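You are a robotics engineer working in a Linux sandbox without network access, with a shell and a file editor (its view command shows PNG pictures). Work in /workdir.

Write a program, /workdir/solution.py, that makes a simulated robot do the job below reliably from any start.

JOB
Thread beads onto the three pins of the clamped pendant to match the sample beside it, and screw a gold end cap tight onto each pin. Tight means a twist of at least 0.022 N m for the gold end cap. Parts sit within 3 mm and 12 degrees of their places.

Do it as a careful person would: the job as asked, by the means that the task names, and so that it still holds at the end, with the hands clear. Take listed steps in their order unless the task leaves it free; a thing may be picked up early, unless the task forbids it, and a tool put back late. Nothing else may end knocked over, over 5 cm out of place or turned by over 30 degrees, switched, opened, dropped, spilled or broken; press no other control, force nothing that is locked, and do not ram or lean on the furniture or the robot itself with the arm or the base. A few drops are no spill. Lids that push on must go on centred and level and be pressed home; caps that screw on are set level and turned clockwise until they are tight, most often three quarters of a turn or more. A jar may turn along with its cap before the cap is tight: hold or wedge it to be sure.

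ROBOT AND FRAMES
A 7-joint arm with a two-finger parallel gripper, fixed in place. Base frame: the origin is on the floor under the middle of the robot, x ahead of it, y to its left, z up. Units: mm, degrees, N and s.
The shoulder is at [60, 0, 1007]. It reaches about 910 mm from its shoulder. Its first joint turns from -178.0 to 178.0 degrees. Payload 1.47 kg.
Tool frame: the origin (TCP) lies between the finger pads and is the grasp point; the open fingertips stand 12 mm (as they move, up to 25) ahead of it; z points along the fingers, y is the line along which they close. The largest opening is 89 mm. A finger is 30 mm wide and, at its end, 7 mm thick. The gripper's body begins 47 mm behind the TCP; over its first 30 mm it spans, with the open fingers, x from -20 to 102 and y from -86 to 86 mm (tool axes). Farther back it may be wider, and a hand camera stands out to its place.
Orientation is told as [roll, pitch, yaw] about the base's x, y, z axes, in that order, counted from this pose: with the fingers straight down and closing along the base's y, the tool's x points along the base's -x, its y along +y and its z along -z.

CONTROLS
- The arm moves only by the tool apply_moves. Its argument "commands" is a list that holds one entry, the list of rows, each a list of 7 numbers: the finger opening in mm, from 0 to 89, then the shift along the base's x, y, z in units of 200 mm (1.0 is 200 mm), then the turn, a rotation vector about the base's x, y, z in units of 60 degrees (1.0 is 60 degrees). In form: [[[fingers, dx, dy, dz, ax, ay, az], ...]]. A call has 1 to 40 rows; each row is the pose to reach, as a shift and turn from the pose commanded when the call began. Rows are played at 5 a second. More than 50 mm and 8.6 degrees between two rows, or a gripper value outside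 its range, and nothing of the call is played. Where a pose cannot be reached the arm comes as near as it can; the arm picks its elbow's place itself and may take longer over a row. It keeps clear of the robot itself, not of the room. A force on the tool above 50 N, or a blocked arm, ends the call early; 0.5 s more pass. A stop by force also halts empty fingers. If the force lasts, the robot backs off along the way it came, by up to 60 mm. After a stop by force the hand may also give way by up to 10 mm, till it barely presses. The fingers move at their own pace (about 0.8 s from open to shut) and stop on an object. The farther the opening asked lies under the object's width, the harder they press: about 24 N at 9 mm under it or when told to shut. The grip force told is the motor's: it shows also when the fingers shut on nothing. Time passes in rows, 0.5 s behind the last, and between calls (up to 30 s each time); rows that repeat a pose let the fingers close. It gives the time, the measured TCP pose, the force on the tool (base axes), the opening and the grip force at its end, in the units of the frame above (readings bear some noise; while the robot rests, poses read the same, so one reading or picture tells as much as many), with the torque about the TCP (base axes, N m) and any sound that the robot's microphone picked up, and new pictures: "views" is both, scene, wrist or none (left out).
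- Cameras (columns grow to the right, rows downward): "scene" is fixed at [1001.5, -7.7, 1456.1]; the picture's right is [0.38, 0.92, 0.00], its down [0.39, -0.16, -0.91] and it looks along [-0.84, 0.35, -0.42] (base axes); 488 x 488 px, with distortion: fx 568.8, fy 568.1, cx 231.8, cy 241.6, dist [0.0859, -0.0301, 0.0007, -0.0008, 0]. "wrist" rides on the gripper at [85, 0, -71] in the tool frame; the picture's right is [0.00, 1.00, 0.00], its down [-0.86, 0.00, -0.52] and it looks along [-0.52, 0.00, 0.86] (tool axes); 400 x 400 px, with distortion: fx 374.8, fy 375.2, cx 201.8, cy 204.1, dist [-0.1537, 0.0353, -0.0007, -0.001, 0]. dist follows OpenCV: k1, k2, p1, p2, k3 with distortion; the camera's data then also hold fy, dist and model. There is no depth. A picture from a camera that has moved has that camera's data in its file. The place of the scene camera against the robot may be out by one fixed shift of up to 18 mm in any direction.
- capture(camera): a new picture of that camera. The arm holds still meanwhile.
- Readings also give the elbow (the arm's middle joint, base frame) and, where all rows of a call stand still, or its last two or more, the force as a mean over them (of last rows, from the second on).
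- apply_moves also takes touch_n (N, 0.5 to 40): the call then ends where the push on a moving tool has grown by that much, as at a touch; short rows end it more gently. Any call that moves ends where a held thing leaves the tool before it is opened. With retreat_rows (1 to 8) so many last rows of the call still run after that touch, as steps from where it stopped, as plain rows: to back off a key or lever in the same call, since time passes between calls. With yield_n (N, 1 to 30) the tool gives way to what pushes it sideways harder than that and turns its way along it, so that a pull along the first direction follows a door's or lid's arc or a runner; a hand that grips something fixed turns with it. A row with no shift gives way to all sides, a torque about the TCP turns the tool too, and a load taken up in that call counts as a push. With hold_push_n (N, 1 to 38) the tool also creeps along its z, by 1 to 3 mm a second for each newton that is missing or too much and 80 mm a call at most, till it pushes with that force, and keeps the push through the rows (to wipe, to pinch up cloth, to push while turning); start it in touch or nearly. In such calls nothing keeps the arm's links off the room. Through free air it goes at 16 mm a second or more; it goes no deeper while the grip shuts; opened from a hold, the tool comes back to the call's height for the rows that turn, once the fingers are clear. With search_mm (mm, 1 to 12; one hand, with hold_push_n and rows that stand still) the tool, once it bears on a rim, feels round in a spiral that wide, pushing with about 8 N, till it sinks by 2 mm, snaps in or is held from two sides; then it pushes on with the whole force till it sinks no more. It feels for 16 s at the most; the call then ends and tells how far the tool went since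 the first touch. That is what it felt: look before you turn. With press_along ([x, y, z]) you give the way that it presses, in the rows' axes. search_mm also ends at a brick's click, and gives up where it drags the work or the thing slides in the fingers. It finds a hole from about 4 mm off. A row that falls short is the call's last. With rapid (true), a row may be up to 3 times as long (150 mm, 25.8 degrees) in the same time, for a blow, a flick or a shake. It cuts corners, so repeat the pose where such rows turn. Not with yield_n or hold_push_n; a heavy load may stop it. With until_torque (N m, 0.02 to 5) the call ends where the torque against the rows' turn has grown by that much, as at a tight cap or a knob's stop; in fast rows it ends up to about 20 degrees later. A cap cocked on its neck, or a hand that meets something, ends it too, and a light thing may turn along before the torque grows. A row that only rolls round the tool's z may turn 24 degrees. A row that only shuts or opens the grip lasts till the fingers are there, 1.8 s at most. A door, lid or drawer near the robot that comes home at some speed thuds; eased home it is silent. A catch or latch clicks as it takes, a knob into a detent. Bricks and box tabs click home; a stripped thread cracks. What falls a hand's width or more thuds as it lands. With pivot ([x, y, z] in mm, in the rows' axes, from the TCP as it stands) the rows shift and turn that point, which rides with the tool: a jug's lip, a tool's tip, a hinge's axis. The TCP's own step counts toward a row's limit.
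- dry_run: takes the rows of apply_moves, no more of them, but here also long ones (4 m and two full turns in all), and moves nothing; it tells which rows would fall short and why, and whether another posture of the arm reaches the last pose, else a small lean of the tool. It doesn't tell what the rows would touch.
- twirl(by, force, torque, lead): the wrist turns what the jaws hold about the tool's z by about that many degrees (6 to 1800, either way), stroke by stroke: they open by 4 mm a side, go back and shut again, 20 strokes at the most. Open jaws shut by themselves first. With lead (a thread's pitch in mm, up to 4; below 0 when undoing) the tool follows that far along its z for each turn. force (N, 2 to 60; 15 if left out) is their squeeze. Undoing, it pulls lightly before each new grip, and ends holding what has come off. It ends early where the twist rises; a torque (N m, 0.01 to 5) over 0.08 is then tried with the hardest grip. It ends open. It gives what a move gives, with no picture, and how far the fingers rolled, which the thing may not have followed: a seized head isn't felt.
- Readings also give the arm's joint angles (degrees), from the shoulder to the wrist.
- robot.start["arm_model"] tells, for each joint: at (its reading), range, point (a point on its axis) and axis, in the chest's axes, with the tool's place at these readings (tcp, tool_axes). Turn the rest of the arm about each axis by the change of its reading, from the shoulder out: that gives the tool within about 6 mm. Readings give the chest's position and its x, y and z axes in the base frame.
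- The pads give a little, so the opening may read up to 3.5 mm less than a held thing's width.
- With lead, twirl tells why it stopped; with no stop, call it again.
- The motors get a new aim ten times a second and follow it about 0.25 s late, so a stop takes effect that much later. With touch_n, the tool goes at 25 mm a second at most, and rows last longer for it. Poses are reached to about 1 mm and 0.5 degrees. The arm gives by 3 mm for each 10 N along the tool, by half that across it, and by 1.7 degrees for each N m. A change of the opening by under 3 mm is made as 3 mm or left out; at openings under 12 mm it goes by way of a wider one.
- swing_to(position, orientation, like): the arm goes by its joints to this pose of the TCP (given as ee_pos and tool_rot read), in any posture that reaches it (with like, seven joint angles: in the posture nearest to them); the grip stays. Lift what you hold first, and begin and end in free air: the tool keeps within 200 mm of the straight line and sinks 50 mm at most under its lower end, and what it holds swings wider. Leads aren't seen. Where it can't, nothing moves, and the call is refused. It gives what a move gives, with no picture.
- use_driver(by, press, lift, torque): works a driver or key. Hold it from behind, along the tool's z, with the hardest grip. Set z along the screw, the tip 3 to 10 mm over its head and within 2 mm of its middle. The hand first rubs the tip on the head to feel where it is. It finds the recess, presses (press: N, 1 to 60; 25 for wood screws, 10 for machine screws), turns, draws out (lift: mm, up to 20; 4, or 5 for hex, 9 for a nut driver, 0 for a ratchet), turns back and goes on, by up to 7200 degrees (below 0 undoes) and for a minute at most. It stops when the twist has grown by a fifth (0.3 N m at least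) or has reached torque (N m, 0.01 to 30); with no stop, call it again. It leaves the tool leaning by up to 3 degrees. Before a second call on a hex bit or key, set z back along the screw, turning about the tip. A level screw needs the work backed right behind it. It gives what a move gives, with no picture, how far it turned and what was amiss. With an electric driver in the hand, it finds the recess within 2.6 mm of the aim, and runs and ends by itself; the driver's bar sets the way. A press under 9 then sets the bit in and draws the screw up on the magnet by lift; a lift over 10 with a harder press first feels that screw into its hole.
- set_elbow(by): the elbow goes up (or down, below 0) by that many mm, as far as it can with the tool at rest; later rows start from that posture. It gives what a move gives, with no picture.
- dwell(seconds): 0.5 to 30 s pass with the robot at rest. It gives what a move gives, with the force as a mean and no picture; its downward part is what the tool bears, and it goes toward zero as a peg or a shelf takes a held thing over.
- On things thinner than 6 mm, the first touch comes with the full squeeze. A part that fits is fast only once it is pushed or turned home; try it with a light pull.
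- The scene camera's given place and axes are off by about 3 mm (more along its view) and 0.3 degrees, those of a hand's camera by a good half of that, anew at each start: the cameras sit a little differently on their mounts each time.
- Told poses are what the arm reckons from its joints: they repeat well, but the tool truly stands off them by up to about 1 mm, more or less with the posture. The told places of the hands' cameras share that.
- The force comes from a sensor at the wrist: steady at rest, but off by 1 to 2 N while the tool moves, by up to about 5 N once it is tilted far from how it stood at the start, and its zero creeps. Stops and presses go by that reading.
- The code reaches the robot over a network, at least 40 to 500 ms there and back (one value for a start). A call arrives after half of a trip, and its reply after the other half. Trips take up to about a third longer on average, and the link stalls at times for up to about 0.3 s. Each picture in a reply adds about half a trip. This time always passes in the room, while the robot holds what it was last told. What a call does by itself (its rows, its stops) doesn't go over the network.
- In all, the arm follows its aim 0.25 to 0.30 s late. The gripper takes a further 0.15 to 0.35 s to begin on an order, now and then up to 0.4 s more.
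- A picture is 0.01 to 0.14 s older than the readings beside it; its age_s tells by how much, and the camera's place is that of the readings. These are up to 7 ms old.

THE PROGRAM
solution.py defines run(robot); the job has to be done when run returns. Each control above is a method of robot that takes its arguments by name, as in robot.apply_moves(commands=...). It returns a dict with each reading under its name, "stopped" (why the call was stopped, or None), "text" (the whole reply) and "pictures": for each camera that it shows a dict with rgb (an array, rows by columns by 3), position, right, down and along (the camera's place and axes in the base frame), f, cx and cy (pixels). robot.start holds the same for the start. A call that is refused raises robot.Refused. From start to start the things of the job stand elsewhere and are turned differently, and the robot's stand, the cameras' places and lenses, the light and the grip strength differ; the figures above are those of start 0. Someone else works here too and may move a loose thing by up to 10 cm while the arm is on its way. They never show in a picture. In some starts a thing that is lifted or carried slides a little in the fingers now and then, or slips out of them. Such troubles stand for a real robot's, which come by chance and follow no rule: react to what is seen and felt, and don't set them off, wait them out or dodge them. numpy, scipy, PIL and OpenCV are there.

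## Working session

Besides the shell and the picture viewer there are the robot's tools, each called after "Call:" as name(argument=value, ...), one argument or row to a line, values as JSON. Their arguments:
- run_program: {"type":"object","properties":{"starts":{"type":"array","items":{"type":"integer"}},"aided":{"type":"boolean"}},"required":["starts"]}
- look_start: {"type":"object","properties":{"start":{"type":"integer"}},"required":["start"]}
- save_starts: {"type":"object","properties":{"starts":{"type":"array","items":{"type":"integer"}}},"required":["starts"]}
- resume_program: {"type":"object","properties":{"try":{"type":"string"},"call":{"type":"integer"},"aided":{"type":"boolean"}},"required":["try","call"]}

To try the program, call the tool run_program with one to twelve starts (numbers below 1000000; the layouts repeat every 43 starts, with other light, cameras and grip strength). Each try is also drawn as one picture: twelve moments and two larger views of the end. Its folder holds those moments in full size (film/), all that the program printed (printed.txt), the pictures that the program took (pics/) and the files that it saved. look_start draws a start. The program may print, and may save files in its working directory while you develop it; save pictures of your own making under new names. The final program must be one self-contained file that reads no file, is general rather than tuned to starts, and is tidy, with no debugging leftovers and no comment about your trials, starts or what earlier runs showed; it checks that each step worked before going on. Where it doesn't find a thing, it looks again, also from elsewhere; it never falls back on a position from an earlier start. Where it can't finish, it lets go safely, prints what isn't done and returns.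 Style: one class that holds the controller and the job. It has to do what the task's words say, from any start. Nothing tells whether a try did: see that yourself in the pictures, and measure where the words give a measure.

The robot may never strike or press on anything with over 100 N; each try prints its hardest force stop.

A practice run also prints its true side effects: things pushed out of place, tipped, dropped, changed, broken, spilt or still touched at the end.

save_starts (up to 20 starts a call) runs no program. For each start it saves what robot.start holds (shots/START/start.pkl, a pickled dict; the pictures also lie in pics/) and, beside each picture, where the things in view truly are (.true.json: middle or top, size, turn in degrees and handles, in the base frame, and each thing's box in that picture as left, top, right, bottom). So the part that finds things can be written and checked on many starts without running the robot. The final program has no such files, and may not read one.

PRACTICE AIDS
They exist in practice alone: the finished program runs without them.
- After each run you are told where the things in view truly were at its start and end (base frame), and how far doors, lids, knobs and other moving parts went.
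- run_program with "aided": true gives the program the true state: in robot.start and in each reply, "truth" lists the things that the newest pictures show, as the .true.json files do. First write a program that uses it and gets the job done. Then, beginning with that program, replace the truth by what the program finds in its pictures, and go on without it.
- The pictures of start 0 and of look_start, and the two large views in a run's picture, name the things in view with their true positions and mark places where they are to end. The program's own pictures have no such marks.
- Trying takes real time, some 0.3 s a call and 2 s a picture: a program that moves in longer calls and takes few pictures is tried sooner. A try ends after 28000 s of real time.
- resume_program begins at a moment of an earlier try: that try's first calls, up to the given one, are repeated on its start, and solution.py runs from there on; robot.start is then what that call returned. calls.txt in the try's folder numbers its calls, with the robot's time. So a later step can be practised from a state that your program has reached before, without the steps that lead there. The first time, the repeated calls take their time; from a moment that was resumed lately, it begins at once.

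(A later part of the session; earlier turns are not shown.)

```bash
cd /workdir; cat src/3_motion.py src/4_setup.py
```

```text
    # ------------------------------------------------------------------ moving

    def azimuth(self, point):
        return self.bearing(point[..., :2] - self.shoulder[:2])

    def unwound(self, pose):
        """The same pose with its heading counted from straight out, as the last joint turns."""
        pose = np.array(pose, float)
        outward = self.azimuth(pose)
        pose[..., 3] = outward + self.wrap(pose[..., 3] - outward)
        return pose

    def note(self, reply):
        """Takes in a reply's readings, and keeps track of the pose that was last commanded."""
        self.reply = reply
        place = np.array(reply["ee_pos"], float)
        turn = Rotation.from_euler("xyz", reply["tool_rot"], degrees=True) * Rotation.from_quat(
            [0, 1, 0, 0])
        tool = turn.as_matrix()
        self.pose = self.unwound([*place, self.bearing(tool[:, 1]) + 90,
                                  np.degrees(np.arctan2(tool[2, 0], -tool[2, 2]))])
        self.width = reply["gripper_width"]
        if self.aim is not None and not reply["stopped"]:
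            lag, twist = place - self.aim[0], (turn * self.aim[1].inv()).as_rotvec(degrees=True)
            if np.linalg.norm(lag) < 1.2 and np.linalg.norm(twist) < 1.0:
                place = self.aim[0] + lag / 4
                turn = Rotation.from_rotvec(twist / 4, degrees=True) * self.aim[1]
        self.aim = place, turn
        return reply

    def rows_for(self, poses):
        turns = Rotation.from_matrix(self.axes(poses)) * self.aim[1].inv()
        return np.column_stack([np.full(len(poses), self.opening), (poses[:, :3] - self.aim[0]) / 200,
                                turns.as_rotvec(degrees=True) / 60]).tolist()

    def send(self, poses, **options):
        poses = np.array(poses, float)
        rows = self.rows_for(poses)
        self.aim = poses[-1, :3], Rotation.from_matrix(self.axes(poses[-1]))
        return self.note(self.robot.apply_moves(commands=[rows], **options))

    def steps_along(self, waypoints, start=None, stride=44.0):
        """Poses, one row apart, on the straight lines through the waypoints."""
        steps, here = [], self.pose if start is None else start
        for goal in self.unwound(waypoints):
            gap = goal - here
            count = max(np.linalg.norm(gap[:3]) / stride, np.linalg.norm(gap[3:]) / 7.3)
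            if count > 1e-3 or not steps:
                steps += list(np.linspace(here, goal, int(count) + 2)[1:])
            here = goal
        return np.array(steps)

    def move(self, *waypoints, stride=44.0, rest=0, **options):
        """Goes through the waypoints; tells whether the hand got to the last one."""
        steps = self.steps_along(waypoints, stride=stride)
        views = options.pop("views", "none")
        while len(steps):
            turned = np.linalg.norm(steps[:, 3:] - self.pose[3:], axis=1)
            count = int(np.clip(np.argmax(np.append(turned, 999) > 100), 1, 36))
            part, steps = steps[:count], steps[count:]
            if not len(steps):
                part, options["views"] = np.vstack([part] + [part[-1]] * rest), views
            self.send(part, **options)
            if self.reply["stopped"] or np.linalg.norm(self.pose[:3] - part[-1, :3]) > 4:
                return False
        return abs(self.wrap(self.pose[3] - part[-1, 3])) + abs(self.pose[4] - part[-1, 4]) < 3

    def shifted(self, shift, pose=None):
        return (self.pose if pose is None else pose) + np.append(shift, [0, 0])

    def set_fingers(self, opening, rest=1, **options):
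        self.opening = opening
        self.note(self.robot.apply_moves(commands=[[[opening] + [0.0] * 6] * (1 + rest)], **options))

    def swing_home(self, azimuth):
        """Brings the arm into its working posture, elbow up, high over the bench."""
        pose = self.holding_pose(self.shoulder + 450 * self.unit(azimuth) + 340 * UP, CAMERA_PLACE,
                                 azimuth, CAMERA_TILT)
        self.aim = None
        self.note(self.robot.swing_to(
            position=pose[:3].tolist(), like=[float(azimuth), -20.0, 0.0, 90.0, 0.0, 80.0, 0.0],
            orientation=[0.0, CAMERA_TILT, float(self.wrap(azimuth - 180))]))

    # ------------------------------------------------------------------ keeping clear

    @staticmethod
    def hand_boxes(opening):
        """Boxes round the hand as (least, greatest) corners in tool axes, for y of either sign."""
        half = opening / 2
        return np.array([
            [(-FINGER_HALF_WIDTH, -1, 3), (FINGER_HALF_WIDTH, half + 7, FINGERTIP)],
            [(-16, -1, -22), (16, half + 14, 3)],
            [(-20, -1, -47), (20, min(half + 45, 86), -22)],
            [(-22, -1, -77), (103, 86, -47)],
            [(-48, -1, -135), (108, 70, -77)],
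            [(-70, -1, -135), (-48, 45, -80)],
            [(-75, -1, -300), (75, 75, -135)]])

    def clearance(self, poses, opening, points):
        """For each pose, the gap between the hand and the nearest of the points."""
        gaps = np.full(len(poses), 99.0)
        if len(points):
            local = ((points - poses[:, None, :3]) @ self.axes(poses)).astype(np.float32)
            x, y, z = local[..., 0], np.abs(local[..., 1]), local[..., 2]
            for least, most in self.hand_boxes(opening).tolist():
                outside = np.maximum.reduce([least[0] - x, x - most[0], y - most[1],
                                             least[2] - z, z - most[2]])
                gaps = np.minimum(gaps, outside.min(1))
        return gaps

    def lowest(self, poses, first_box=0):
        """The height of the hand's lowest corner."""
        corners = np.array([(x, 0, z) for box in self.hand_boxes(WIDE_OPEN)[first_box:]
                            for x, z in product(box[:, 0], box[:, 2])])
        return poses[..., 2] + (self.axes(poses)[..., 2, :] @ corners.T).min(-1)

    def reach_left(self, poses):
        """How much farther the arm could stretch, fold or turn its last joint, whichever is least."""
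        along = self.axes(poses)[..., 2]
        wrist = poses[..., :3] - 247 * along - self.shoulder
        axial = np.sum(wrist * along, -1)
        radial = np.linalg.norm(wrist - axial[..., None] * along, axis=-1) - 76
        return np.minimum.reduce([
            630 - np.hypot(axial, radial), np.linalg.norm(wrist[..., :2], axis=-1) - 190,
            160 - np.abs(self.wrap(poses[..., 3] - self.bearing(wrist)))])

    def raised(self, pose, floor):
        """The pose lifted until the hand is above the floor, and drawn in as the reach requires."""
        pose = self.shifted(max(floor - self.lowest(pose), 0) * UP, pose)
        inward = np.outer(np.arange(0, 200, 5), np.append(-self.unit(self.azimuth(pose)), [0, 0]))
        return (pose + inward)[np.argmax(self.reach_left(pose + inward) > 0)]

    def way_to(self, goal, opening):
        """Waypoints of the lowest way to the goal that keeps clear of the clamp and the sample."""
        ends = self.clearance(np.array([self.pose, goal]), opening, self.fixtures)
        for height in (35, 70, 105, TALLEST + 15):
            way = [self.raised(pose, self.bench + height) for pose in (self.pose, goal)] + [goal]
            steps = self.steps_along(way, stride=12)
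            if (self.clearance(steps, opening, self.fixtures).min() > min(12, ends.min() - 1)
                    and self.reach_left(steps).min() > -10):
                break
        return way

    def travel(self, goal, opening=None, **options):
        """Goes to the goal, by way of the working posture if the arm has wound itself up."""
        self.opening = self.opening if opening is None else opening
        joints = self.reply["joint angles"]
        for afresh in (abs(joints[2]) > 65 or joints[5] < 8, True):
            if afresh:
                self.move(self.raised(self.pose, self.bench + TALLEST + 70))
                self.swing_home(self.azimuth(goal))
            if self.move(*self.way_to(self.unwound(goal), max(self.opening, self.width)), **options):
                return True
            print("travel short", self.pose, goal, self.reply["stopped"])  #dbg
            if self.reply["stopped"]:
                break
        return False

    def lower(self, *stages, touch=3.0):
        """Goes straight down in stages of (distance, step); tells whether something stopped it."""
        depths = [0.0]
        for distance, step in stages:
            if distance > 0:
                depths += list(depths[-1] + np.linspace(0, distance, int(distance / step) + 2)[1:])
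        poses = self.pose + np.append(self.aim[0] - self.pose[:3], [0, 0]) - np.outer(
            depths[1:] + depths[-1:], [0, 0, 1, 0, 0])
        return bool(self.send(poses, touch_n=touch)["stopped"])

    def rise(self, height):
        self.move(self.raised(self.pose, self.lowest(self.pose) + height))

    def add_fixture(self, thing, blocks):
        """Enters a tall thing as blocks of (half length, half width, foot, top) about its place."""
        for length, width, foot, top in blocks:
            x, y, z = np.meshgrid(*(np.linspace(a, b, int((b - a) / 9) + 2) for a, b in (
                (-length, length), (-width, width), (foot, top))))
            shell = (abs(x) == length) | (abs(y) == width) | (z == top)
            points = np.column_stack([x[shell], y[shell]]) @ self.plan_axes(thing.turn)
            self.fixtures = np.vstack([self.fixtures, thing.place + points + np.outer(z[shell], UP)])

    # ------------------------------------------------------------------ looking

    def holding_pose(self, place, local, heading, lean=0.0):
        """The hand's pose that brings a point given in tool axes to this place."""
        pose = np.array([*place, heading, lean], float)
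        pose[:3] -= self.axes(pose) @ local
        return pose

    def viewing_pose(self, target, heading, lean, distance, right=0.0, down=0.0):
        """The pose from which the target is seen at this distance, so far off the picture's middle."""
        looking = self.axes(np.array([0, 0, 0, heading, lean - CAMERA_TILT], float))
        place = target - looking @ [-down, right, distance]
        return self.holding_pose(place, CAMERA_PLACE, heading, lean)

    def look(self, pose, opening=None):
        """A wrist picture from this pose, or from as near to it as the hand gets."""
        self.travel(pose, opening, rest=2, views="wrist")
        shown = self.reply.get("pictures") or self.robot.capture(camera="wrist")["pictures"]
        return self.add_view(shown["wrist"], self.pose, self.width)

    # ------------------------------------------------------------------ finding the work

    def look_down(self, places, heading, height):
        """Pictures from straight above these places, or from as near to them as the arm gets."""
        poses = [self.holding_pose(np.append(place[:2], self.bench + height), CAMERA_PLACE, heading,
                                   CAMERA_TILT) for place in places]
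        return [self.look(self.raised(pose, self.bench + TALLEST + 50), WIDE_OPEN) for pose in poses]

    def find_clamp(self):
        """Looks over the bench, first where the scene camera points, until the clamp shows."""
        scene = self.robot.start["pictures"]["scene"]
        place, along = np.array(scene["position"]), np.array(scene["along"])
        first = self.azimuth(place + along * (self.bench + TALLEST - place[2]) / along[2])
        circle = self.unit(np.arange(0.0, 360.0, 30.0))[:, :2]
        pattern = [("dark", 6, 35 * circle), ("plain", 3, 50 * circle),
                   ("gold", SEAT_HEIGHT - 2, [(x, 0) for x in (-34, -17, 0, 17, 34)])]
        for turn in (0, 40, -40, 80, -80, 120, -120):
            azimuth = np.clip(first + turn, -140, 140)
            self.swing_home(azimuth)
            outward, left = self.plan_axes(azimuth)
            middle = self.shoulder + 460 * outward
            views = self.look_down([middle + y * left for y in (-120, 0, 120)], azimuth, 420)
            self.balance_colours(views)
            self.bench = self.measure_bench(views, middle)
            clamp = self.locate(views, pattern, middle)
            print("clamp", clamp, self.bench, self.cast)  #dbg
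            if clamp.match > 0.55:
                self.outward = self.azimuth(clamp.place) + self.wrap(
                    clamp.turn + 90 - self.azimuth(clamp.place), 180)
                self.clamp = clamp
                self.add_fixture(clamp, CLAMP_BLOCKS)
                return
            self.bench = self.shoulder[2] - 70
        raise RuntimeError("the clamp was not found")

    def pin_strip(self, view, foot, heights, reach):
        """The picture on an upright strip through a pin, facing the camera: rows are heights."""
        across = self.unit(self.bearing(foot - view.place) + 90)
        offsets = np.arange(-reach, reach + 0.05, 0.1)
        points = foot + heights[:, None, None] * UP + offsets[:, None] * across
        return points, self.sample(view, view.rgb, points)[0], self.sample(view, view.chroma, points)[0]

    def sight_pin(self, view, foot, reach):
        """The direction of a pin's middle line in the camera's own axes."""
        points, rgb, chroma = self.pin_strip(view, foot, np.arange(14.0, 42.0, 0.7), reach)
        middle = ndimage.gaussian_filter1d(self.tint(chroma, "gold").mean(0), 8)[30:-30].argmax() + 30
        near = slice(middle - 30, middle + 31)
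        rgb = rgb[:, near]
        behind = np.linspace(rgb[:, :5].mean(1), rgb[:, -5:].mean(1), rgb.shape[1], axis=1)
        unlike = np.median(np.linalg.norm(rgb - behind, axis=2), axis=0)
        cover = np.clip(unlike / (0.4 * unlike.max() + 1e-6) - 0.4, 1e-6, 1)
        line = cover @ points[:, near].mean(0) / cover.sum()
        return view.axes @ (line - view.place)

    def measure_pins(self):
        """Places the three pins, and the camera on its mount, by sight and then by touch."""
        target = self.clamp.place + (SEAT_HEIGHT + 30) * UP
        for distance in (182, 200):
            poses = [self.viewing_pose(target, self.outward + turn, 0, distance, right)
                     for turn, right in ((-90, -65), (-90, 65), (0, 0), (90, -65), (90, 65))]
            views = [self.look(self.raised(pose, self.bench + TALLEST)) for pose in poses]
            if not self.fit_pins(views):
                continue
            seen = self.pins[1].tip
            self.travel(self.holding_pose(seen + 7 * UP, [0, 11.5, FINGERTIP], self.outward + 90), 16)
            touched = self.lower((14, 1.3))
            felt = self.pose[2] - FINGERTIP
            self.rise(20)
            print("felt", touched, seen, felt)  #dbg
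            if touched:
                self.mount[2] += seen[2] - felt
                self.bench = self.clamp.place[2] = felt - MIDDLE_PIN_HEIGHT
                self.fixtures = self.fixtures[:0]
                if self.fit_pins(views):
                    self.clamp.place[:2], self.clamp.turn = self.pins[1].tip[:2], self.outward + 90
                    self.add_fixture(self.clamp, CLAMP_BLOCKS)
                    return
        raise RuntimeError("the pins could not be made out")

    def fit_pins(self, views):
        """Fits the pins and the camera's mount to the views; tells whether they agree."""
        feet = (self.clamp.place + SEAT_HEIGHT * UP
                + np.outer(PIN_PLACES, self.unit(self.outward + 90)))

        def misses(guess):
            gaps = []
            for view, seen in zip(views, sights):
                self.mount_camera(view, guess[:6])
                rays = self.unit(self.bearing(seen @ view.axes) + 90)[:, :2]
                gaps += list(np.sum((guess[6:].reshape(3, 2) - view.place[:2]) * rays, 1))
            return np.concatenate([gaps, 0.1 * guess[:2], [10 * (guess[2] - self.mount[2])], guess[3:6]])

        mount = self.mount
        for view in views:
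            self.mount_camera(view, mount)
        for reach in (11, 6, 4):
            sights = [np.array([self.sight_pin(view, foot, reach) for foot in feet]) for view in views]
            fit = least_squares(misses, np.append(mount, feet[:, :2]), loss="soft_l1", f_scale=0.2)
            mount, feet[:, :2] = fit.x[:6], fit.x[6:].reshape(3, 2)
            error = np.median(np.abs(misses(fit.x)[:-6]))
        print("pins", feet.ravel(), mount, error)  #dbg
        spacing = np.linalg.norm(np.diff(feet, axis=0), axis=1)
        if error > 0.4 or np.abs(spacing - np.diff(PIN_PLACES)).max() > 1.5:
            return False
        self.mount = mount
        self.outward += self.wrap(self.bearing(feet[2] - feet[0]) - 90 - self.outward)
        self.pins = [SimpleNamespace(tip=self.sight_tip(views, foot), top=foot[2], side=side,
                                     beads=[], capped=False)
                     for foot, side in zip(feet, (-90, 90, 90))]
        return True

    def sight_tip(self, views, foot):
        """Where a pin ends: up to there it differs from what lies to either side of it."""
        heights, tips = np.arange(15.0, 95.0, 0.25), []
        for view in views:
            _, rgb, _ = self.pin_strip(view, foot, heights, 2.5)
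            unlike = np.minimum(*(np.linalg.norm(rgb[:, 17:34] - rgb[:, [side]], axis=2).mean(1)
                                  for side in (0, -1)))
            tips.append(heights[np.cumsum(
                np.minimum(unlike / np.median(unlike[:80]), 0.8) - 0.4).argmax()])
        print("tips", foot[2] + np.array(tips))  #dbg
        return foot + np.median(tips) * UP

    def survey(self, number=0):
        """Looks down on the bench to both sides of the clamp; later rounds look from elsewhere."""
        outward, left = self.plan_axes(self.outward)
        ahead, aside = ((0, 0), (110, 60), (-70, -60))[number % 3]
        places = [self.clamp.place + ahead * outward + (aside + y) * left
                  for y in np.linspace(-330, 330, 6)]
        if np.linalg.norm(places[0] - self.pose[:3]) > np.linalg.norm(places[-1] - self.pose[:3]):
            places.reverse()
        return self.look_down(places, self.outward, 400)

    def find_sample(self):
        stand = [(x, y) for x in (-36, 0, 36) for y in (-22, 22)]
        around = [(x, y) for x in (-60, 0, 60) for y in (-45, 45)] + [(-60, 0), (60, 0)]
        pattern = [("gold", height, [(x, 0)]) for x, height in zip(PIN_PLACES, (121, 142, 121))]
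        pattern += [("dark", 42, stand), ("plain", 3, around)]
        views = []
        for number in range(3):
            views += self.survey(number)
            sample = self.locate(views, pattern, self.clamp.place)
            print("sample", sample)  #dbg
            if sample.match > 0.6:
                self.model = sample
                self.add_fixture(sample, SAMPLE_BLOCKS)
                self.enter_spots(views)
                self.overview = views
                return
        raise RuntimeError("the sample was not found")

    def in_sight(self, place, target, margin):
        """Whether the line from the target to a camera's place passes the clamp and the sample."""
        line = (place - target) / np.linalg.norm(place - target)
        along = (self.fixtures - target) @ line
        beside = np.linalg.norm(self.fixtures - target - np.outer(along, line), axis=1)
        return not np.any((along > 12) & (beside < margin))

    def enter_spots(self, views):
        """Adds the pieces that these views show to those known, by colour and rough place."""
        for view in views:
            for spot in self.spot_pieces(view):
                if not self.in_sight(view.place, spot.place, 9):
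                    continue
                known = [s for s in self.spots if np.linalg.norm(s.place[:2] - spot.place[:2]) < 13]
                if not known:
                    self.spots.append(spot)
                elif known[0].strength < spot.strength:
                    vars(known[0]).update(vars(spot))

    def free_to_look(self, poses):
        return ((self.reach_left(poses) > 0) & (self.lowest(poses) > self.bench + 30)
                & (self.clearance(poses, WIDE_OPEN, self.fixtures) > 12))

    def side_views(self, thing):
        """Two slanting pictures of a row of pins, from as nearly in front or behind as can be."""
        target = thing.place + (SEAT_HEIGHT + 38) * UP
        poses = self.unwound([self.viewing_pose(target, heading, lean, 185, 0, down)
                              for heading in thing.turn + np.arange(0, 360, 10)
                              for lean, down in ((-25, 20), (-12, 35), (0, 45))])
        poses = poses[self.free_to_look(poses)]
        sights = target - poses[:, :3] - self.axes(poses) @ CAMERA_PLACE
        askew = self.wrap(self.bearing(sights) - thing.turn - 90, 180)
        cost = 1.5 * np.maximum(np.abs(askew) - 20, 0) - sights[:, 2] / 3
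        views = []
        for _ in range(2):
            best = np.argmin(cost + np.abs(poses[:, 3:] - self.pose[3:]).sum(1) / 25)
            views.append(self.look(poses[best], WIDE_OPEN))
            cost += 100 * (np.abs(self.wrap(self.bearing(sights) - self.bearing(sights[best]))) < 15)
        return views

    def close_views(self, target, earlier):
        """Two near pictures of a place on the bench, one steep and one slanting, from a new side."""
        options = []
        for heading, lean, distance in product(self.outward + np.arange(-180, 180, 30),
                                               (0, -20, 20, 40), (160, 185, 215, 250, 300)):
            pair = self.unwound([self.viewing_pose(target, heading, lean, distance, -45, -45),
                                 self.viewing_pose(target, heading, lean, distance + 15, 35, 30)])
            stale = sum(abs(self.wrap(heading - view.pose[3])) < 50 for view in earlier)
            options.append((4 * distance + 150 * stale + 6 * abs(lean) + abs(pair[0, 3] - self.pose[3]),
                            pair))
        options.sort(key=lambda option: option[0])
        for margin, (_, pair) in product((14, 7), options):
            if self.free_to_look(pair).all() and all(
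                    self.in_sight(p[:3] + self.axes(p) @ CAMERA_PLACE, target, margin) for p in pair):
                return [self.look(pose, WIDE_OPEN) for pose in pair]
        return []
```

```bash
cd /workdir; cat src/5_fit.py
```

```text
    # ------------------------------------------------------------------ telling pieces apart

    def outline_map(self, view, middle, colour=None):
        """Rays from a piece's middle across the line of sight, rated for where its colour ends."""
        distance = np.linalg.norm(middle - view.place)
        sight = (middle - view.place) / distance
        across = np.cross(view.axes[1], sight)
        across /= np.linalg.norm(across)
        plane = np.array([across, np.cross(sight, across)])
        chart = SimpleNamespace(view=view, middle=middle, sight=sight, rating=None,
                                rays=self.unit(RAY_ANGLES)[:, :2] @ plane,
                                normals=self.unit(NORMAL_ANGLES)[:, :2] @ plane - 7.5 / distance * sight)
        if colour:
            points = middle + chart.rays[:, None] * RAY_STEPS[:, None]
            rgb, seen = self.sample(view, view.rgb, points)
            chroma = ndimage.gaussian_filter1d(self.sample(view, view.chroma, points)[0], 0.6, 0, mode="wrap")
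            ground = np.median(chroma[:, RAY_STEPS > 13], axis=(0, 1))
            own = self.tint(chroma - np.clip(ground, -0.03, 0.03), colour) * seen
            gain = np.cumsum(own - 0.35, 1) * RAY_STEPS[1]
            gain -= gain.max(1, keepdims=True)
            edge = np.linalg.norm(ndimage.gaussian_filter1d(rgb, 1.0, 1, order=1), axis=2) * np.exp(gain / 0.7)
            chart.rating = edge / (edge.max(1, keepdims=True) + 0.3) + 0.1 * np.maximum(gain, -4)
        return chart

    def stances(self, guesses):
        """Middles, bore axes and the two directions across them, from rows of
        [x, y, z, bearing of the axis, its tilt, spin about it]."""
        tilt, spin = np.radians(guesses[:, 4:5]), np.radians(guesses[:, 5:6])
        ahead, left = self.unit(guesses[:, 3]), self.unit(guesses[:, 3] + 90)
        axis, down = ahead * np.sin(tilt) + UP * np.cos(tilt), ahead * np.cos(tilt) - UP * np.sin(tilt)
        return (guesses[:, :3], axis, down * np.cos(spin) + left * np.sin(spin),
                left * np.cos(spin) - down * np.sin(spin))

    def extent(self, shape, guesses, directions):
        """How far each guessed piece reaches from its middle in each direction."""
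        sides, outline = SHAPES[shape]
        along, flat, other = (v @ directions.T for v in self.stances(guesses)[1:])
        spread = np.hypot(flat, other)
        if sides:
            sector = 2 * np.pi / sides
            spread = spread * np.cos(np.arctan2(other, flat) % sector - sector / 2)
        return np.maximum.reduce([radius * spread + height * along for radius, height in outline])

    def outline_radii(self, shape, guesses, chart):
        support = (self.extent(shape, guesses, chart.normals)
                   + (guesses[:, :3] - chart.middle) @ chart.normals.T)
        nearness = (1 / np.maximum(support, 0.5)).astype(np.float32)
        return 1 / (nearness[:, NEAR_NORMALS] * NEAR_COSINES).max(2)

    def bore_match(self, shape, guesses, chart):
        """Above zero where the bore should show and is dark, below zero where it is not."""
        middle, axis, flat, other = self.stances(guesses)
        facing = axis @ -chart.sight
        end = middle + axis * np.sign(facing)[:, None] * (SHAPES[shape][1][-1][1] - BORE_SINK)
        circle = self.unit(np.arange(0.0, 360.0, 36.0))
        spokes = circle[:, :1] * flat[:, None] + circle[:, 1:2] * other[:, None]
        radii = np.array([BORE_RADIUS - 0.6, BORE_RADIUS + 0.7, 4.0, 5.8])[:, None, None]
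        light, _ = self.sample(chart.view, chart.view.light, end[:, None, None] + radii * spokes[:, None])
        contrast = np.tanh((light[:, 1] - light[:, 0]) / 0.5).mean(1) - 0.25
        if shape == "ribbed":
            # The metal bead's hollow end mirrors the dark above it, out to its bright rim.
            contrast = 0.5 * contrast + np.tanh((light[:, 3] - light[:, 2]) / 0.5).mean(1) + 0.1
        shows = np.clip((np.abs(facing) - 0.2) / 0.3, 0, 1)
        return contrast * shows * ((facing < 0) | (shape != "cap"))

    def edge_match(self, view, points, tangents):
        """About 1 where a sharp edge runs through a point along its tangent, less where none does."""
        run = self.project(view, points + 0.1 * tangents) - self.project(view, points)
        x, y = np.moveaxis(run / np.linalg.norm(run, axis=-1, keepdims=True), -1, 0)
        xx, xy, yy = np.moveaxis(self.sample(view, view.edges, points)[0], -1, 0)
        return xx + yy - 3 * (xx * x * x + 2 * xy * x * y + yy * y * y)

    def outline_match(self, shape, guesses, chart):
        """For each guess and ray, how well the picture bears out the guessed outline."""
        radii = np.minimum(self.outline_radii(shape, guesses, chart), RAY_STEPS[-2])
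        points = chart.middle + chart.rays * radii[..., None]
        marks = self.edge_match(chart.view, points, np.roll(points, 1, 1) - np.roll(points, -1, 1))
        if chart.rating is None:
            return marks
        part, whole = np.modf(radii / RAY_STEPS[1])
        ray, whole = np.arange(len(chart.rays)), whole.astype(int)
        return EW * marks + RW * (chart.rating[ray, whole] * (1 - part) + chart.rating[ray, whole + 1] * part)

    def match(self, shape, guesses, charts):
        """How well each guessed piece explains the pictures; about 1 when it fits."""
        return np.mean([self.outline_match(shape, guesses, chart).mean(1)
                        + 0.4 * self.bore_match(shape, guesses, chart) for chart in charts], 0)

    def maximise(self, rate, least, most, size=48, rounds=45):
        """Differential evolution within the bounds: the best guess and its rating."""
        flock = self.random.uniform(least, most, (6 * size, len(least)))
        marks = rate(flock)
        kept = np.argsort(-marks)[:size]
        flock, marks = flock[kept], marks[kept]
        for _ in range(rounds):
            leader = flock[np.argsort(-marks)[self.random.integers(size // 5, size=size)]]
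            one, other = flock[self.random.integers(size, size=(2, size))]
            pace = self.random.uniform(0.4, 0.9, (size, 1))
            trial = np.clip(flock + pace * (leader - flock + one - other), least, most)
            trial_marks = rate(trial)
            better = trial_marks > marks
            flock[better], marks[better] = trial[better], trial_marks[better]
        return flock[marks.argmax()], marks.max()

    def resting(self, shape, guesses):
        """The same guesses, with the height counted to the middle instead of the lowest point."""
        return guesses + self.extent(shape, guesses, -UP[None]) * [0, 0, 1, 0, 0, 0]

    def shapes_of(self, colour):
        """The shapes that come in this colour: only caps are gold, and ribbed beads are silver."""
        if colour == "gold":
            return ["cap"]
        return ["barrel", "round", "cube", "hexagonal"] + ["ribbed"] * (colour == "pale")

    def fit_shapes(self, spot, views):
        """Fits every shape, standing, leaning and lying, to a spot in near views; best first."""
        charts = [self.outline_map(view, spot.place, spot.colour) for view in views]

        def rate(guesses):
            off_level = np.abs(np.abs(guesses[:, 2] - self.bench - BOARD / 2) - BOARD / 2)
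            return self.match(shape, self.resting(shape, guesses), charts) - 0.03 * off_level ** 2

        fits = []
        for shape in self.shapes_of(spot.colour):
            spin = 360 / SHAPES[shape][0] if SHAPES[shape][0] else 0
            ranges = [("standing", (0, 0, 0), (BOARD, 0, 0, spin), 0.0),
                      ("leaning", (0, 21, 0), (0, 360, 40, spin), 0.08)]
            ranges += [("lying", (bearing - 10, 90, 0), (BOARD, bearing + 100, 90, 0), 0.03)
                       for bearing in range(0, 360 if shape == "cap" else 180, 90)]
            for stance, least, (step, *most), doubt in ranges:
                guess, mark = self.maximise(rate, [*(spot.place[:2] - 5), self.bench - 1.5, *least],
                                            [*(spot.place[:2] + 5), self.bench + step + 1.5, *most])
                fits.append(SimpleNamespace(
                    shape=shape, stance=stance, spot=spot, views=views, mark=mark - doubt,
                    ground=guess[2], guess=self.resting(shape, guess[None])[0]))
        return sorted(fits, key=lambda fit: -fit.mark)

    def refit(self, piece, view, middle, slack):
        """Fits a known piece near a pose, within a slack for each number of its guess."""
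        chart = self.outline_map(view, middle[:3], piece.spot.colour)
        return self.maximise(lambda g: self.match(piece.shape, g, [chart]),
                             middle - slack, middle + slack, 32, 25)

    def inspect(self, spot):
        """Looks closely at a spot until it is clear what lies there and how; None if nothing."""
        views = []
        for _ in range(3):
            fresh = self.close_views(spot.place, views)
            if not fresh:
                break
            again = [s.place for s in self.spot_pieces(fresh[0]) if s.colour == spot.colour
                     and np.linalg.norm(s.place - spot.place) < 22]
            if again and not views:
                spot.place = again[0]
            views += fresh
            best, *others = self.fit_shapes(spot, views)
            rival = next(fit for fit in others if (fit.shape, fit.stance) != (best.shape, best.stance)
                         or abs(self.wrap(fit.guess[3] - best.guess[3], 180)) > 40)
            print("inspect", spot.colour, spot.place, best.shape, best.stance, best.guess, round(best.ground - self.bench, 1), round(best.mark, 2), "|", rival.shape, rival.stance, round(rival.mark, 2))  #dbg
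            if best.mark < 0.35:
                break
            spot.place, spot.shape = best.guess[:3], best.shape
            if best.mark > rival.mark + 0.05 or len(views) == 6:
                return best
        self.forget(spot)
        return None

    def forget(self, spot):
        self.spots = [other for other in self.spots if other is not spot]

    def find_piece(self, colour, shape):
        """A fresh fit of a piece of this kind; looks over the bench again where none is known."""
        for number in range(5):
            if number == 3:
                self.spots = [spot for spot in self.spots if spot.colour != colour]
            if number:
                self.enter_spots(self.survey(number - 1))
            for _ in range(8):
                spots = [s for s in self.spots if s.colour == colour and s.shape in (None, shape)]
                if not spots:
                    break
                spot = min(spots, key=lambda s: (s.shape is None, s.strength < 0.56,
                                                 np.linalg.norm(s.place - self.pose[:3])))
                piece = self.inspect(spot)
                if piece is not None and piece.shape == shape:
                    return piece
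                if piece is None and spot.strength > 0.56:
                    self.enter_spots(self.look_down([spot.place], self.outward, 330))
        raise RuntimeError(f"no {colour} {shape} piece was found")

    # ------------------------------------------------------------------ reading a row of beads

    def place_sample(self, views):
        """Sets the sample's place and turn exactly, by its three gold caps."""
        golds = [cv2.GaussianBlur(self.feature(view, "gold"), (0, 0), 1.5) for view in views]
        heights = np.outer([pin.tip[2] - self.bench + 1 for pin in self.pins], UP)
        across, up = (v.ravel() for v in np.meshgrid([-8, -4.5, 0, 4.5, 8], [-4, 0, 3, 10]))
        inside = (np.abs(across) < 6) & (up < 7)

        def places(guesses):
            return (self.model.place + guesses[:, None] * [1, 1, 0] + heights
                    + np.array(PIN_PLACES)[:, None] * self.unit(self.model.turn + guesses[:, 2:]))

        def rate(guesses):
            caps, total = places(guesses), 0
            for view, gold in zip(views, golds):
                right = self.unit(self.bearing(self.model.place - view.place) + 90)
                tint, _ = self.sample(view, gold, caps[:, :, None] + np.outer(across, right) + np.outer(up, UP))
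                total += tint[..., inside].mean((1, 2)) - tint[..., ~inside].mean((1, 2))
            return total / len(views)

        guess, _ = self.maximise(rate, [-12, -12, -20], [12, 12, 20])
        tops = []
        for cap in places(guess[None])[0]:
            charts = [self.outline_map(view, cap, "gold") for view in views]
            middle, slack = np.append(cap, [0, 0, 0]), np.array([4, 4, 0, 0, 0, 0])
            tops.append(self.maximise(lambda g: self.match("cap", g, charts),
                                      middle - slack, middle + slack)[0][:2])
        self.model.place[:2], self.model.turn = np.mean(tops, 0), self.bearing(tops[2] - tops[0])
        print("placed", self.model.place, self.model.turn, np.linalg.norm(np.diff(tops, axis=0), axis=1))  #dbg

    def near_side(self, view, foot):
        """Points on the side of a threaded bead that faces the camera, given its lower end."""
        toward, right = self.plan_axes(self.bearing(view.place - foot))
        across, up = np.meshgrid(np.linspace(-4, 4, 17), [2.5, 4.0, 5.5])
        return foot + 6.5 * toward + across[..., None] * right + up[..., None] * UP

    def threaded_match(self, shape, guesses, charts):
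        """How well the lower outline and the upright edges of a threaded bead show."""
        sides, (radius, half) = SHAPES[shape][0], SHAPES[shape][1][-1]
        total = 0
        for chart in charts:
            shown = chart.rays[:, 2] / chart.rays[:, 2].max() < np.sin(np.arctan((2 * half - 6) / 7))
            total += self.outline_match(shape, guesses, chart)[:, shown].mean(1)
            if sides:
                corners = self.unit(guesses[:, 3:4] + guesses[:, 5:6] + (np.arange(sides) + 0.5) * 360 / sides)
                points = (guesses[:, None, None, :3] + (radius + 0.9) * corners[:, :, None]
                          + np.outer([-3, -1, 1, 3], UP))
                facing = corners @ -chart.sight > 0.55
                total += 0.25 * ((self.edge_match(chart.view, points, UP).mean(2) - 0.12) * facing).sum(1)
        return total / len(charts)

    def read_bead(self, views, foot, turn):
        """The bead whose lower end is at this point, with its lead over the next likeliest shape."""
        patches = [(view, self.near_side(view, foot)) for view in views]
        chroma = np.array([self.sample(view, view.chroma, points)[0] for view, points in patches])
        light = np.array([self.sample(view, view.light, points)[0] for view, points in patches])
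        tints = {c: self.tint(chroma, c).mean() for c in COLOURS if c not in ("pale", "gold")}
        colour = max(tints, key=tints.get) if max(tints.values()) > 0.3 else "pale"
        stripes = np.median(np.abs(np.diff(light, axis=2)))
        print("  tints", round(max(tints.values()), 2), round(stripes, 3), end=" ")  #dbg
        if colour == "pale" and stripes > 0.06:
            return SimpleNamespace(colour=colour, shape="ribbed", spin=0, lead=1, middle=foot + 4.5 * UP)
        charts = [self.outline_map(view, foot + 3 * UP) for view in views]
        fits = []
        for shape in ("barrel", "round", "cube", "hexagonal"):
            sides, half = SHAPES[shape][0], SHAPES[shape][1][-1][1]
            for spin in (0, 180 / sides) if sides else (0,):
                middle = np.array([*(foot + half * UP), turn, 0, 90 + spin])
                slack = np.array([1.1, 1.1, 1.4, 0, 0, 5])
                guess, mark = self.maximise(lambda g: self.threaded_match(shape, g, charts),
                                            middle - slack, middle + slack, 32, 25)
                fits.append(SimpleNamespace(colour=colour, shape=shape, spin=spin, mark=mark, middle=guess[:3]))
        best, *others = sorted(fits, key=lambda fit: -fit.mark)
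        best.lead = best.mark - max(fit.mark for fit in others if fit.shape != best.shape)
        print(colour, best.shape, best.spin, round(best.mark, 2), round(best.lead, 2), best.middle - foot - SHAPES[best.shape][1][-1][1] * UP)  #dbg
        return best

    def read_stack(self, views, foot, top, turn):
        """The beads on one pin, from the bottom up."""
        beads = []
        while foot[2] < top - 5:
            beads.append(self.read_bead(views, foot, turn))
            half = SHAPES[beads[-1].shape][1][-1][1]
            foot = np.append(foot[:2], (foot[2] + half + beads[-1].middle[2]) / 2 + half + 0.5)
        return beads

    def read_sample(self):
        views = self.side_views(self.model)
        self.place_sample(views)
        self.fixtures = self.fixtures[:0]
        self.add_fixture(self.clamp, CLAMP_BLOCKS)
        self.add_fixture(self.model, SAMPLE_BLOCKS)
        turn = self.outward + 90 + self.wrap(self.model.turn - self.outward - 90, 180)
        for pin, along in zip(self.pins, PIN_PLACES):
            foot = self.model.place + along * self.unit(turn) + (SEAT_HEIGHT + 1.5) * UP
            pin.wanted = self.read_stack(views, foot, pin.tip[2] - 6, turn)
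        outer = [("pink", "barrel"), ("teal", "cube"), ("pale", "round")]  #dbg
        middle = [("pale", "ribbed"), ("purple", "hexagonal"), ("pink", "round"), ("blue", "barrel"), ("pale", "cube")]  #dbg
        for pin, wanted in zip(self.pins, (outer, middle, outer)):  #dbg
            if [(b.colour, b.shape) for b in pin.wanted] != wanted: print("MISREAD"); pin.wanted = [SimpleNamespace(colour=c, shape=s, spin=30 * (s == "hexagonal")) for c, s in wanted]  #dbg
```

```bash
cd /workdir; cat src/6_pick.py src/7_job.py src/run.txt
```

```text
    # ------------------------------------------------------------------ picking up and setting down

    def roughness(self, views, points):
        """How surely an edge or another thing is at each point on the bench, from 0 to 1."""
        maps = []
        for view in views:
            edge = np.clip((ndimage.gaussian_gradient_magnitude(view.light, 1.0) - 0.015) / 0.03, 0, 0.5)
            rough = ndimage.maximum_filter(np.maximum(edge, 1 - self.feature(view, "plain")), 3)
            values, seen = self.sample(view, rough, points)
            maps.append(np.where(seen, values, 1.01))
        return np.min(maps, 0)

    def obstacles(self, piece):
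        """Points on the clamp, the sample and the tops of the other pieces."""
        rim = 8 * self.unit(np.arange(0.0, 360.0, 60.0))
        tops = [np.append(s.place[:2], self.bench + 14) + rim for s in self.spots if s is not piece.spot]
        return np.vstack([self.fixtures] + tops)

    def grip_headings(self, piece):
        """Headings at which the fingers close across the bore, the first of them on a pair of flats."""
        bearing, spin = piece.guess[3], piece.guess[5]
        if piece.stance != "standing":
            return bearing + np.array([0.0, 180.0])
        return bearing + spin + 90 + np.arange(0.0, 360.0, 15.0)

    def plan_grip(self, piece):
        """The best grip: one from which the piece can be threaded, else one to stand it up elsewhere."""
        middle, axis = (v[0] for v in self.stances(piece.guess[None])[:2])
        standing = piece.stance == "standing"
        heading, lean, ahead = (v.ravel() for v in np.meshgrid(
            self.grip_headings(piece), [0, -7, -12, -20, -30, 10, 20, 30, 40], np.arange(-9.0, 9.1, 1.5)))
        poses = np.column_stack([middle + ahead[:, None] * self.unit(heading), heading, lean])
        poses[:, :3] -= FINGERTIP * self.axes(poses)[..., 2]
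        ground = piece.ground + 5 * (piece.stance == "leaning")
        poses[:, 2] += ground + np.where((lean == 0) & standing, 2.0, 1.0) - self.lowest(poses)
        poses = self.unwound(poses)
        tools = self.axes(poses)
        local, bore = np.einsum("nij,ni->nj", tools, middle - poses[:, :3]), axis @ tools
        upright_lean = self.wrap(np.degrees(np.arctan2(bore[:, 0], -bore[:, 2])) - 15,
                                 360 if piece.shape == "cap" else 180) + 15
        set_lean = np.clip(upright_lean, -20, 50)
        set_poses = poses * [0, 0, 0, 1, 0] + np.outer(set_lean, [0, 0, 0, 0, 1])
        fall = (np.sum(self.axes(set_poses)[:, 2] * local, 1) - self.lowest(set_poses)
                - (middle[2] - piece.ground if standing else 8.5))
        sides = SHAPES[piece.shape][0]
        askew = np.abs(self.wrap(heading - heading[0], 360 / sides)) > 1 if sides else np.False_
        direct = standing & (lean == 0) & (np.abs(ahead) <= (3 if piece.shape == "cap" else 6)) & ~askew
        opening = 2 * self.extent(piece.shape, piece.guess[None], tools[:, :, 1]).max() + 9

        near = self.obstacles(piece)
        near = near[np.linalg.norm(near[:, :2] - middle[:2], axis=1) < 260]
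        cost = np.where(direct, np.abs(ahead) * 2, 100 + np.abs(lean) / 2 + np.abs(ahead)
                        + 8 * np.maximum(np.abs(upright_lean - set_lean) - 20, 0))
        cost += 25 * np.maximum(fall, 0)
        cost += 60 * np.maximum(local[:, 2] - FINGERTIP + (-0.5 if sides else 2.0), 0) + 60 * askew
        cost += 40 * np.maximum(np.abs(local[:, 0]) - 11, 0) + np.abs(poses[:, 3] - self.pose[3]) / 30
        cost += 30 * np.maximum(5 - np.minimum(self.reach_left(poses),
                                               self.reach_left(self.shifted(25 * UP, poses))), 0)
        cost += 30 * np.maximum(self.bench + 24 - self.lowest(poses, 2), 0)
        cost += sum(70 * (np.abs(self.wrap(heading - tried, 180)) < 25) for tried in piece.spot.tried)
        x, y = np.meshgrid(np.arange(-16.0, 17.0, 2.0), np.linspace(-1, 1, 21) * (opening / 2 + 8))
        under = (poses[:, None, :3] + np.column_stack([x.ravel(), y.ravel(), 0 * x.ravel() + FINGERTIP])
                 @ tools.transpose(0, 2, 1))
        under[..., 2] = piece.ground
        rough = self.roughness(piece.views, under) * (np.linalg.norm(under - middle, axis=2) > 15)
        cost += 80 * np.sort(rough, 1)[:, -12:].mean(1)
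        best, least = None, np.inf
        for k in np.argsort(cost):
            if cost[k] > least:
                break
            descent = self.shifted(np.zeros(3), poses[k]) + np.outer([0, 25, 50, 80], [0, 0, 1, 0, 0])
            total = cost[k] + 25 * max(8 - self.clearance(descent, opening, near).min(), 0)
            best, least = (k, total) if total < least else (best, least)
        print("grip", poses[best], local[best], direct[best], round(upright_lean[best]), round(least), round(np.sort(rough[best])[-12:].mean(), 2))  #dbg
        if least > 600:
            raise RuntimeError(f"the {piece.spot.colour} {piece.shape} piece cannot be gripped")
        return SimpleNamespace(piece=piece, pose=poses[best], opening=opening, local=local[best],
                               direct=direct[best], upright_lean=upright_lean[best],
                               set_lean=set_lean[best])

    def holds(self):
        return self.opening < 10 < self.width

    def pick_up(self, grip):
        """Takes the piece if it still lies as it was seen; tells whether it is in the hand."""
        piece = grip.piece
        view = self.look(self.shifted(22 * UP, grip.pose), grip.opening)
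        guess, mark = self.refit(piece, view, piece.guess, np.array([3, 3, 0, 0, 0, 0]))
        print("hover", guess[:2] - piece.guess[:2], round(mark, 2))  #dbg
        if mark < 0.3 or np.linalg.norm(guess[:2] - piece.guess[:2]) > 2.8:
            return False
        piece.spot.tried.append(grip.pose[3])
        if np.linalg.norm(self.pose[:2] - grip.pose[:2]) > 3:
            return False
        if self.lower((self.pose[2] - grip.pose[2] - 6, 4), (6, 2), touch=4):
            if self.pose[2] > grip.pose[2] + 4.5:
                self.rise(25)
                return False
            self.move(self.shifted(1.3 * UP))
        self.set_fingers(0)
        grip.local = (piece.guess[:3] - self.pose[:3]) @ self.axes(self.pose) * [1, 0, 1]
        grip.width = self.width
        print("gripped", grip.local, self.width)  #dbg
        if not self.holds():
            self.set_fingers(grip.opening)
            self.rise(25)
            return False
        self.forget(piece.spot)
        self.grip = grip
        return True

    def free_place(self, grip):
        """The hand's pose over a flat, empty and handy place near by, to set the held piece down."""
        grid = self.level_grid(self.clamp.place, 340, 5, self.bench + 2)
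        rough = ndimage.maximum_filter(self.roughness(self.overview, grid), 13)
        places, rough = grid[::3, ::3].reshape(-1, 3), rough[::3, ::3].ravel()
        near = self.obstacles(grip.piece)
        room = np.linalg.norm(places[:, None, :2] - near[:, :2], axis=2).min(1)
        clamp = np.linalg.norm(places - self.clamp.place, axis=1)
        radius = np.linalg.norm(places[:, :2] - self.shoulder[:2], axis=1)
        cost = (500 * rough + 10 * np.maximum(45 - room, 0) + 5 * np.maximum(125 - clamp, 0)
                + 5 * np.maximum(np.abs(radius - 460) - 120, 0)
                + np.linalg.norm(places[:, :2] - self.pose[:2], axis=1) / 4)
        for place in places[np.argsort(cost)[:200]]:
            poses = self.unwound([
                self.holding_pose(place + 7 * UP, grip.local, self.azimuth(place) + turn, grip.set_lean)
                for turn in (0, 30, -30, 60, -60, 90, -90)])
            fine = ((self.clearance(poses, 30, self.fixtures) > 15) & (self.reach_left(poses) > 20)
                    & (self.clearance(poses, 30, near) > 3))
            if fine.any():
                return poses[fine][np.abs(poses[fine, 3] - self.pose[3]).argmin()]
        raise RuntimeError("there is no free place on the bench")

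    def set_down(self):
        """Stands the held piece on a free place, as nearly upright as the hand can, and lets go."""
        grip = self.grip
        pose = self.free_place(grip)
        self.travel(self.shifted(18 * UP, pose))
        if self.holds():
            self.lower((self.pose[2] - pose[2] - 8, 4), (18, 1.6))
            place = self.pose[:3] + self.axes(self.pose) @ grip.local
            print("set down", place, self.lowest(self.pose) - self.bench)  #dbg
            self.spots.append(SimpleNamespace(place=place, colour=grip.piece.spot.colour, strength=1.0,
                                              shape=grip.piece.shape, tried=[]))
        self.release(grip.opening, 25)

    def release(self, opening, height):
        self.set_fingers(opening)
        self.grip = None
        self.rise(height)

    # ------------------------------------------------------------------ threading and capping

    def sits_true(self, grip, view):
        """Whether the held piece shows where it was gripped; a small shift is allowed for."""
        tool = self.axes(view.pose)
        middle = view.pose[:3] + tool @ grip.local
        sight = (middle - view.place) / np.linalg.norm(middle - view.place)
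        across = np.cross(tool[:, 1], sight)
        steps = np.arange(-24.0, 24.0, 0.1)
        points = middle + steps[:, None] * across + np.linspace(-1.5, 1.5, 5)[:, None, None] * tool[:, 1]
        profile = self.sample(view, view.rgb, points)[0].mean(0)
        edge = np.linalg.norm(ndimage.gaussian_filter1d(profile, 3, 0, order=1), axis=1)
        stance = np.array([[*middle, view.pose[3], 0, 90]])
        ends = self.extent(grip.piece.shape, stance, np.outer([1, -1], across) - 0.07 * sight)[0] * [1, -1]
        shifts = np.arange(-12.0, 12.0, 0.1)
        marks = sum(np.sqrt(np.interp(shifts + end, steps, edge)) for end in ends)
        shift = shifts[marks.argmax()]
        print("in hand", grip.piece.shape, round(shift, 1), round(marks.max(), 2), round(marks[np.abs(shifts - shift) > 2].max(), 2), round(self.width - grip.width, 1))  #dbg
        if abs(shift) > 2.4:
            return False
        grip.local = grip.local + shift * np.array([1.0, 0.0, 0.4])
        return True

    def bring(self, colour, shape, pin):
        """Fetches a piece of this kind and holds it upright just over the pin."""
        height = SHAPES[shape][1][-1][1]
        for _ in range(14):
            grip = self.plan_grip(self.find_piece(colour, shape))
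            if not self.pick_up(grip):
                continue
            if grip.direct:
                over = self.holding_pose(pin.tip + (height + 5) * UP, grip.local, self.outward + pin.side)
                view = self.look(self.shifted(12 * UP - 48 * self.unit(self.outward), over))
                if self.holds() and self.sits_true(grip, view):
                    over = self.holding_pose(pin.tip + (height + 5) * UP, grip.local, over[3])
                    if self.move(self.shifted(12 * UP, over), over, stride=25, rest=1) and self.holds():
                        return
            if self.holds():
                self.set_down()
            else:
                print("lost")  #dbg
                self.release(WIDE_OPEN, 10)
        raise RuntimeError(f"the {colour} {shape} piece could not be brought to its pin")

    def underside(self):
        """The height of the held piece's lower end."""
        return self.pose[2] - self.grip.local[2] - SHAPES[self.grip.piece.shape][1][-1][1]

    def feel_for_pin(self):
        self.send([self.pose] * 3, hold_push_n=4, search_mm=3)

    def back_off(self, pin):
        """Takes the held piece off the pin and back to the bench."""
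        self.rise(pin.tip[2] + 15 - self.lowest(self.pose))
        if self.holds():
            self.set_down()
        else:
            self.release(WIDE_OPEN, 10)

    def thread_bead(self, colour, shape, pin):
        """Slides one bead down the pin until it is felt to rest on what is there."""
        for _ in range(4):
            self.bring(colour, shape, pin)
            for _ in range(3):
                drop = self.underside() - pin.top
                entry = self.underside() - pin.tip[2] + 7
                self.lower((entry, 2), (drop - max(entry, 0) - 5, 4.5), (9, 2), touch=5)
                print("down to", round(self.underside() - pin.tip[2], 1), round(self.underside() - pin.top, 1), self.width)  #dbg
                if not self.holds() or self.underside() < pin.top + 5:
                    break
                self.feel_for_pin()
                print("searched", round(self.underside() - pin.tip[2], 1), self.pose[:2] + (self.axes(self.pose) @ self.grip.local)[:2] - pin.tip[:2])  #dbg
            if self.holds() and self.underside() < pin.tip[2] - 9:
                pin.top += 2 * SHAPES[shape][1][-1][1] + 0.2
                pin.beads.append((colour, shape))
                self.release(self.width + 7, pin.tip[2] + 8 - self.lowest(self.pose))
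                return
            self.back_off(pin)
        raise RuntimeError(f"the {colour} {shape} bead would not go onto its pin")

    def turn(self, angle, step, local=(0.0, 0.0, 0.0), sink=0.0, **options):
        """Rolls the hand about the upright through a point in tool axes; returns the angle done."""
        start = self.pose.copy()
        centre = self.aim[0] + self.axes(start) @ local
        parts = np.linspace(0, 1, int(abs(angle) / step) + 2)[1:]
        for chunk in np.array_split(parts, int(abs(angle) / 150) + 1):
            self.send([self.holding_pose(centre - sink * part * UP, local, start[3] + part * angle)
                       for part in chunk], **options)
            if self.reply["stopped"]:
                break
        return self.pose[3] - start[3]

    def start_cap(self, pin):
        """Sets the held cap on the pin and gives it a first turn; tells whether it has caught."""
        self.lower((self.underside() - pin.tip[2] + 7, 1.3), touch=4)
        print("cap down to", round(self.underside() - pin.tip[2], 1))  #dbg
        if self.holds() and self.underside() > pin.tip[2] - 2:
            self.feel_for_pin()
            print("searched", round(self.underside() - pin.tip[2], 1), self.pose[:2] + (self.axes(self.pose) @ self.grip.local)[:2] - pin.tip[:2])  #dbg
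        if not self.holds():
            return False
        self.turn(self.azimuth(self.pose) - STROKE - self.pose[3], 8, self.grip.local * [1, 0, 0], 1.0,
                  until_torque=0.05)
        seated = self.pose.copy()
        caught = not self.move(self.shifted(4 * UP), stride=1.3, touch_n=3) or bool(self.reply["stopped"])
        print("caught", caught, self.pose[2] - seated[2])  #dbg
        return caught and self.holds()

    def regrip_cap(self, axis, heading):
        """Opens the fingers a little, turns back to this heading and takes the cap again."""
        self.set_fingers(CAP_OPEN, 0)
        self.turn(heading - self.pose[3], 23)
        if np.linalg.norm(self.pose[:3] - axis) > 0.8:
            self.send([[*axis, heading, 0]] * 2)
        self.set_fingers(CAP_SQUEEZE, 0)

    def screw_cap(self, pin):
        """Screws a cap on, stroke by stroke, until a second grip meets the same firm stop."""
        for _ in range(4):
            self.bring("gold", "cap", pin)
            if self.start_cap(pin):
                break
            self.back_off(pin)
        else:
            raise RuntimeError("an end cap would not catch on its pin")
        axis = np.append(pin.tip[:2], pin.tip[2] + FINGERTIP - 2.5)
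        azimuth, firm = self.azimuth(axis), False
        for _ in range(12):
            if firm:
                self.regrip_cap(axis, self.pose[3] + (70 if self.pose[3] < azimuth else -70))
                self.turn(-30, 4, until_torque=CAP_TORQUE)
            else:
                self.regrip_cap(axis, azimuth + STROKE)
                self.turn(-2 * STROKE, 20, until_torque=CAP_TORQUE)
            print("stroke", firm, self.pose, self.reply["wrist_torque"], self.reply["gripper_force"], self.width)  #dbg
            if not self.holds():
                break
            pin.capped, firm = firm and bool(self.reply["stopped"]), bool(self.reply["stopped"])
            if pin.capped:
                break
        self.release(CAP_OPEN, 45)
        if not pin.capped:
            raise RuntimeError("an end cap did not come tight")

    # ------------------------------------------------------------------ the job

    def work(self):
        self.find_clamp()
        self.measure_pins()
        self.find_sample()
        self.read_sample()
        # The outer pins come first, while there is most room beside the tall middle one.
        order = [self.pins[k] for k in (0, 2, 1)]
        for pin in order:
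            for colour, shape in pin.wanted:
                self.thread_bead(colour, shape, pin)
        for pin in order:
            self.screw_cap(pin)

    def run(self):
        """Does the job; where that fails, lets go safely and tells what is left."""
        try:
            self.work()
            print("Done: all beads are threaded and the three end caps are tight.")
        except (RuntimeError, self.robot.Refused) as trouble:
            print(f"Not finished: {trouble}.")
            for number, pin in enumerate(self.pins, 1):
                print(f"Pin {number}: {len(pin.beads)} beads on, cap {'' if pin.capped else 'not '}tight.")
            if self.grip is not None:
                self.set_down()
        self.move(self.raised(self.pose, self.bench + TALLEST + 60))


def run(robot):
    PendantJob(robot).run()
```

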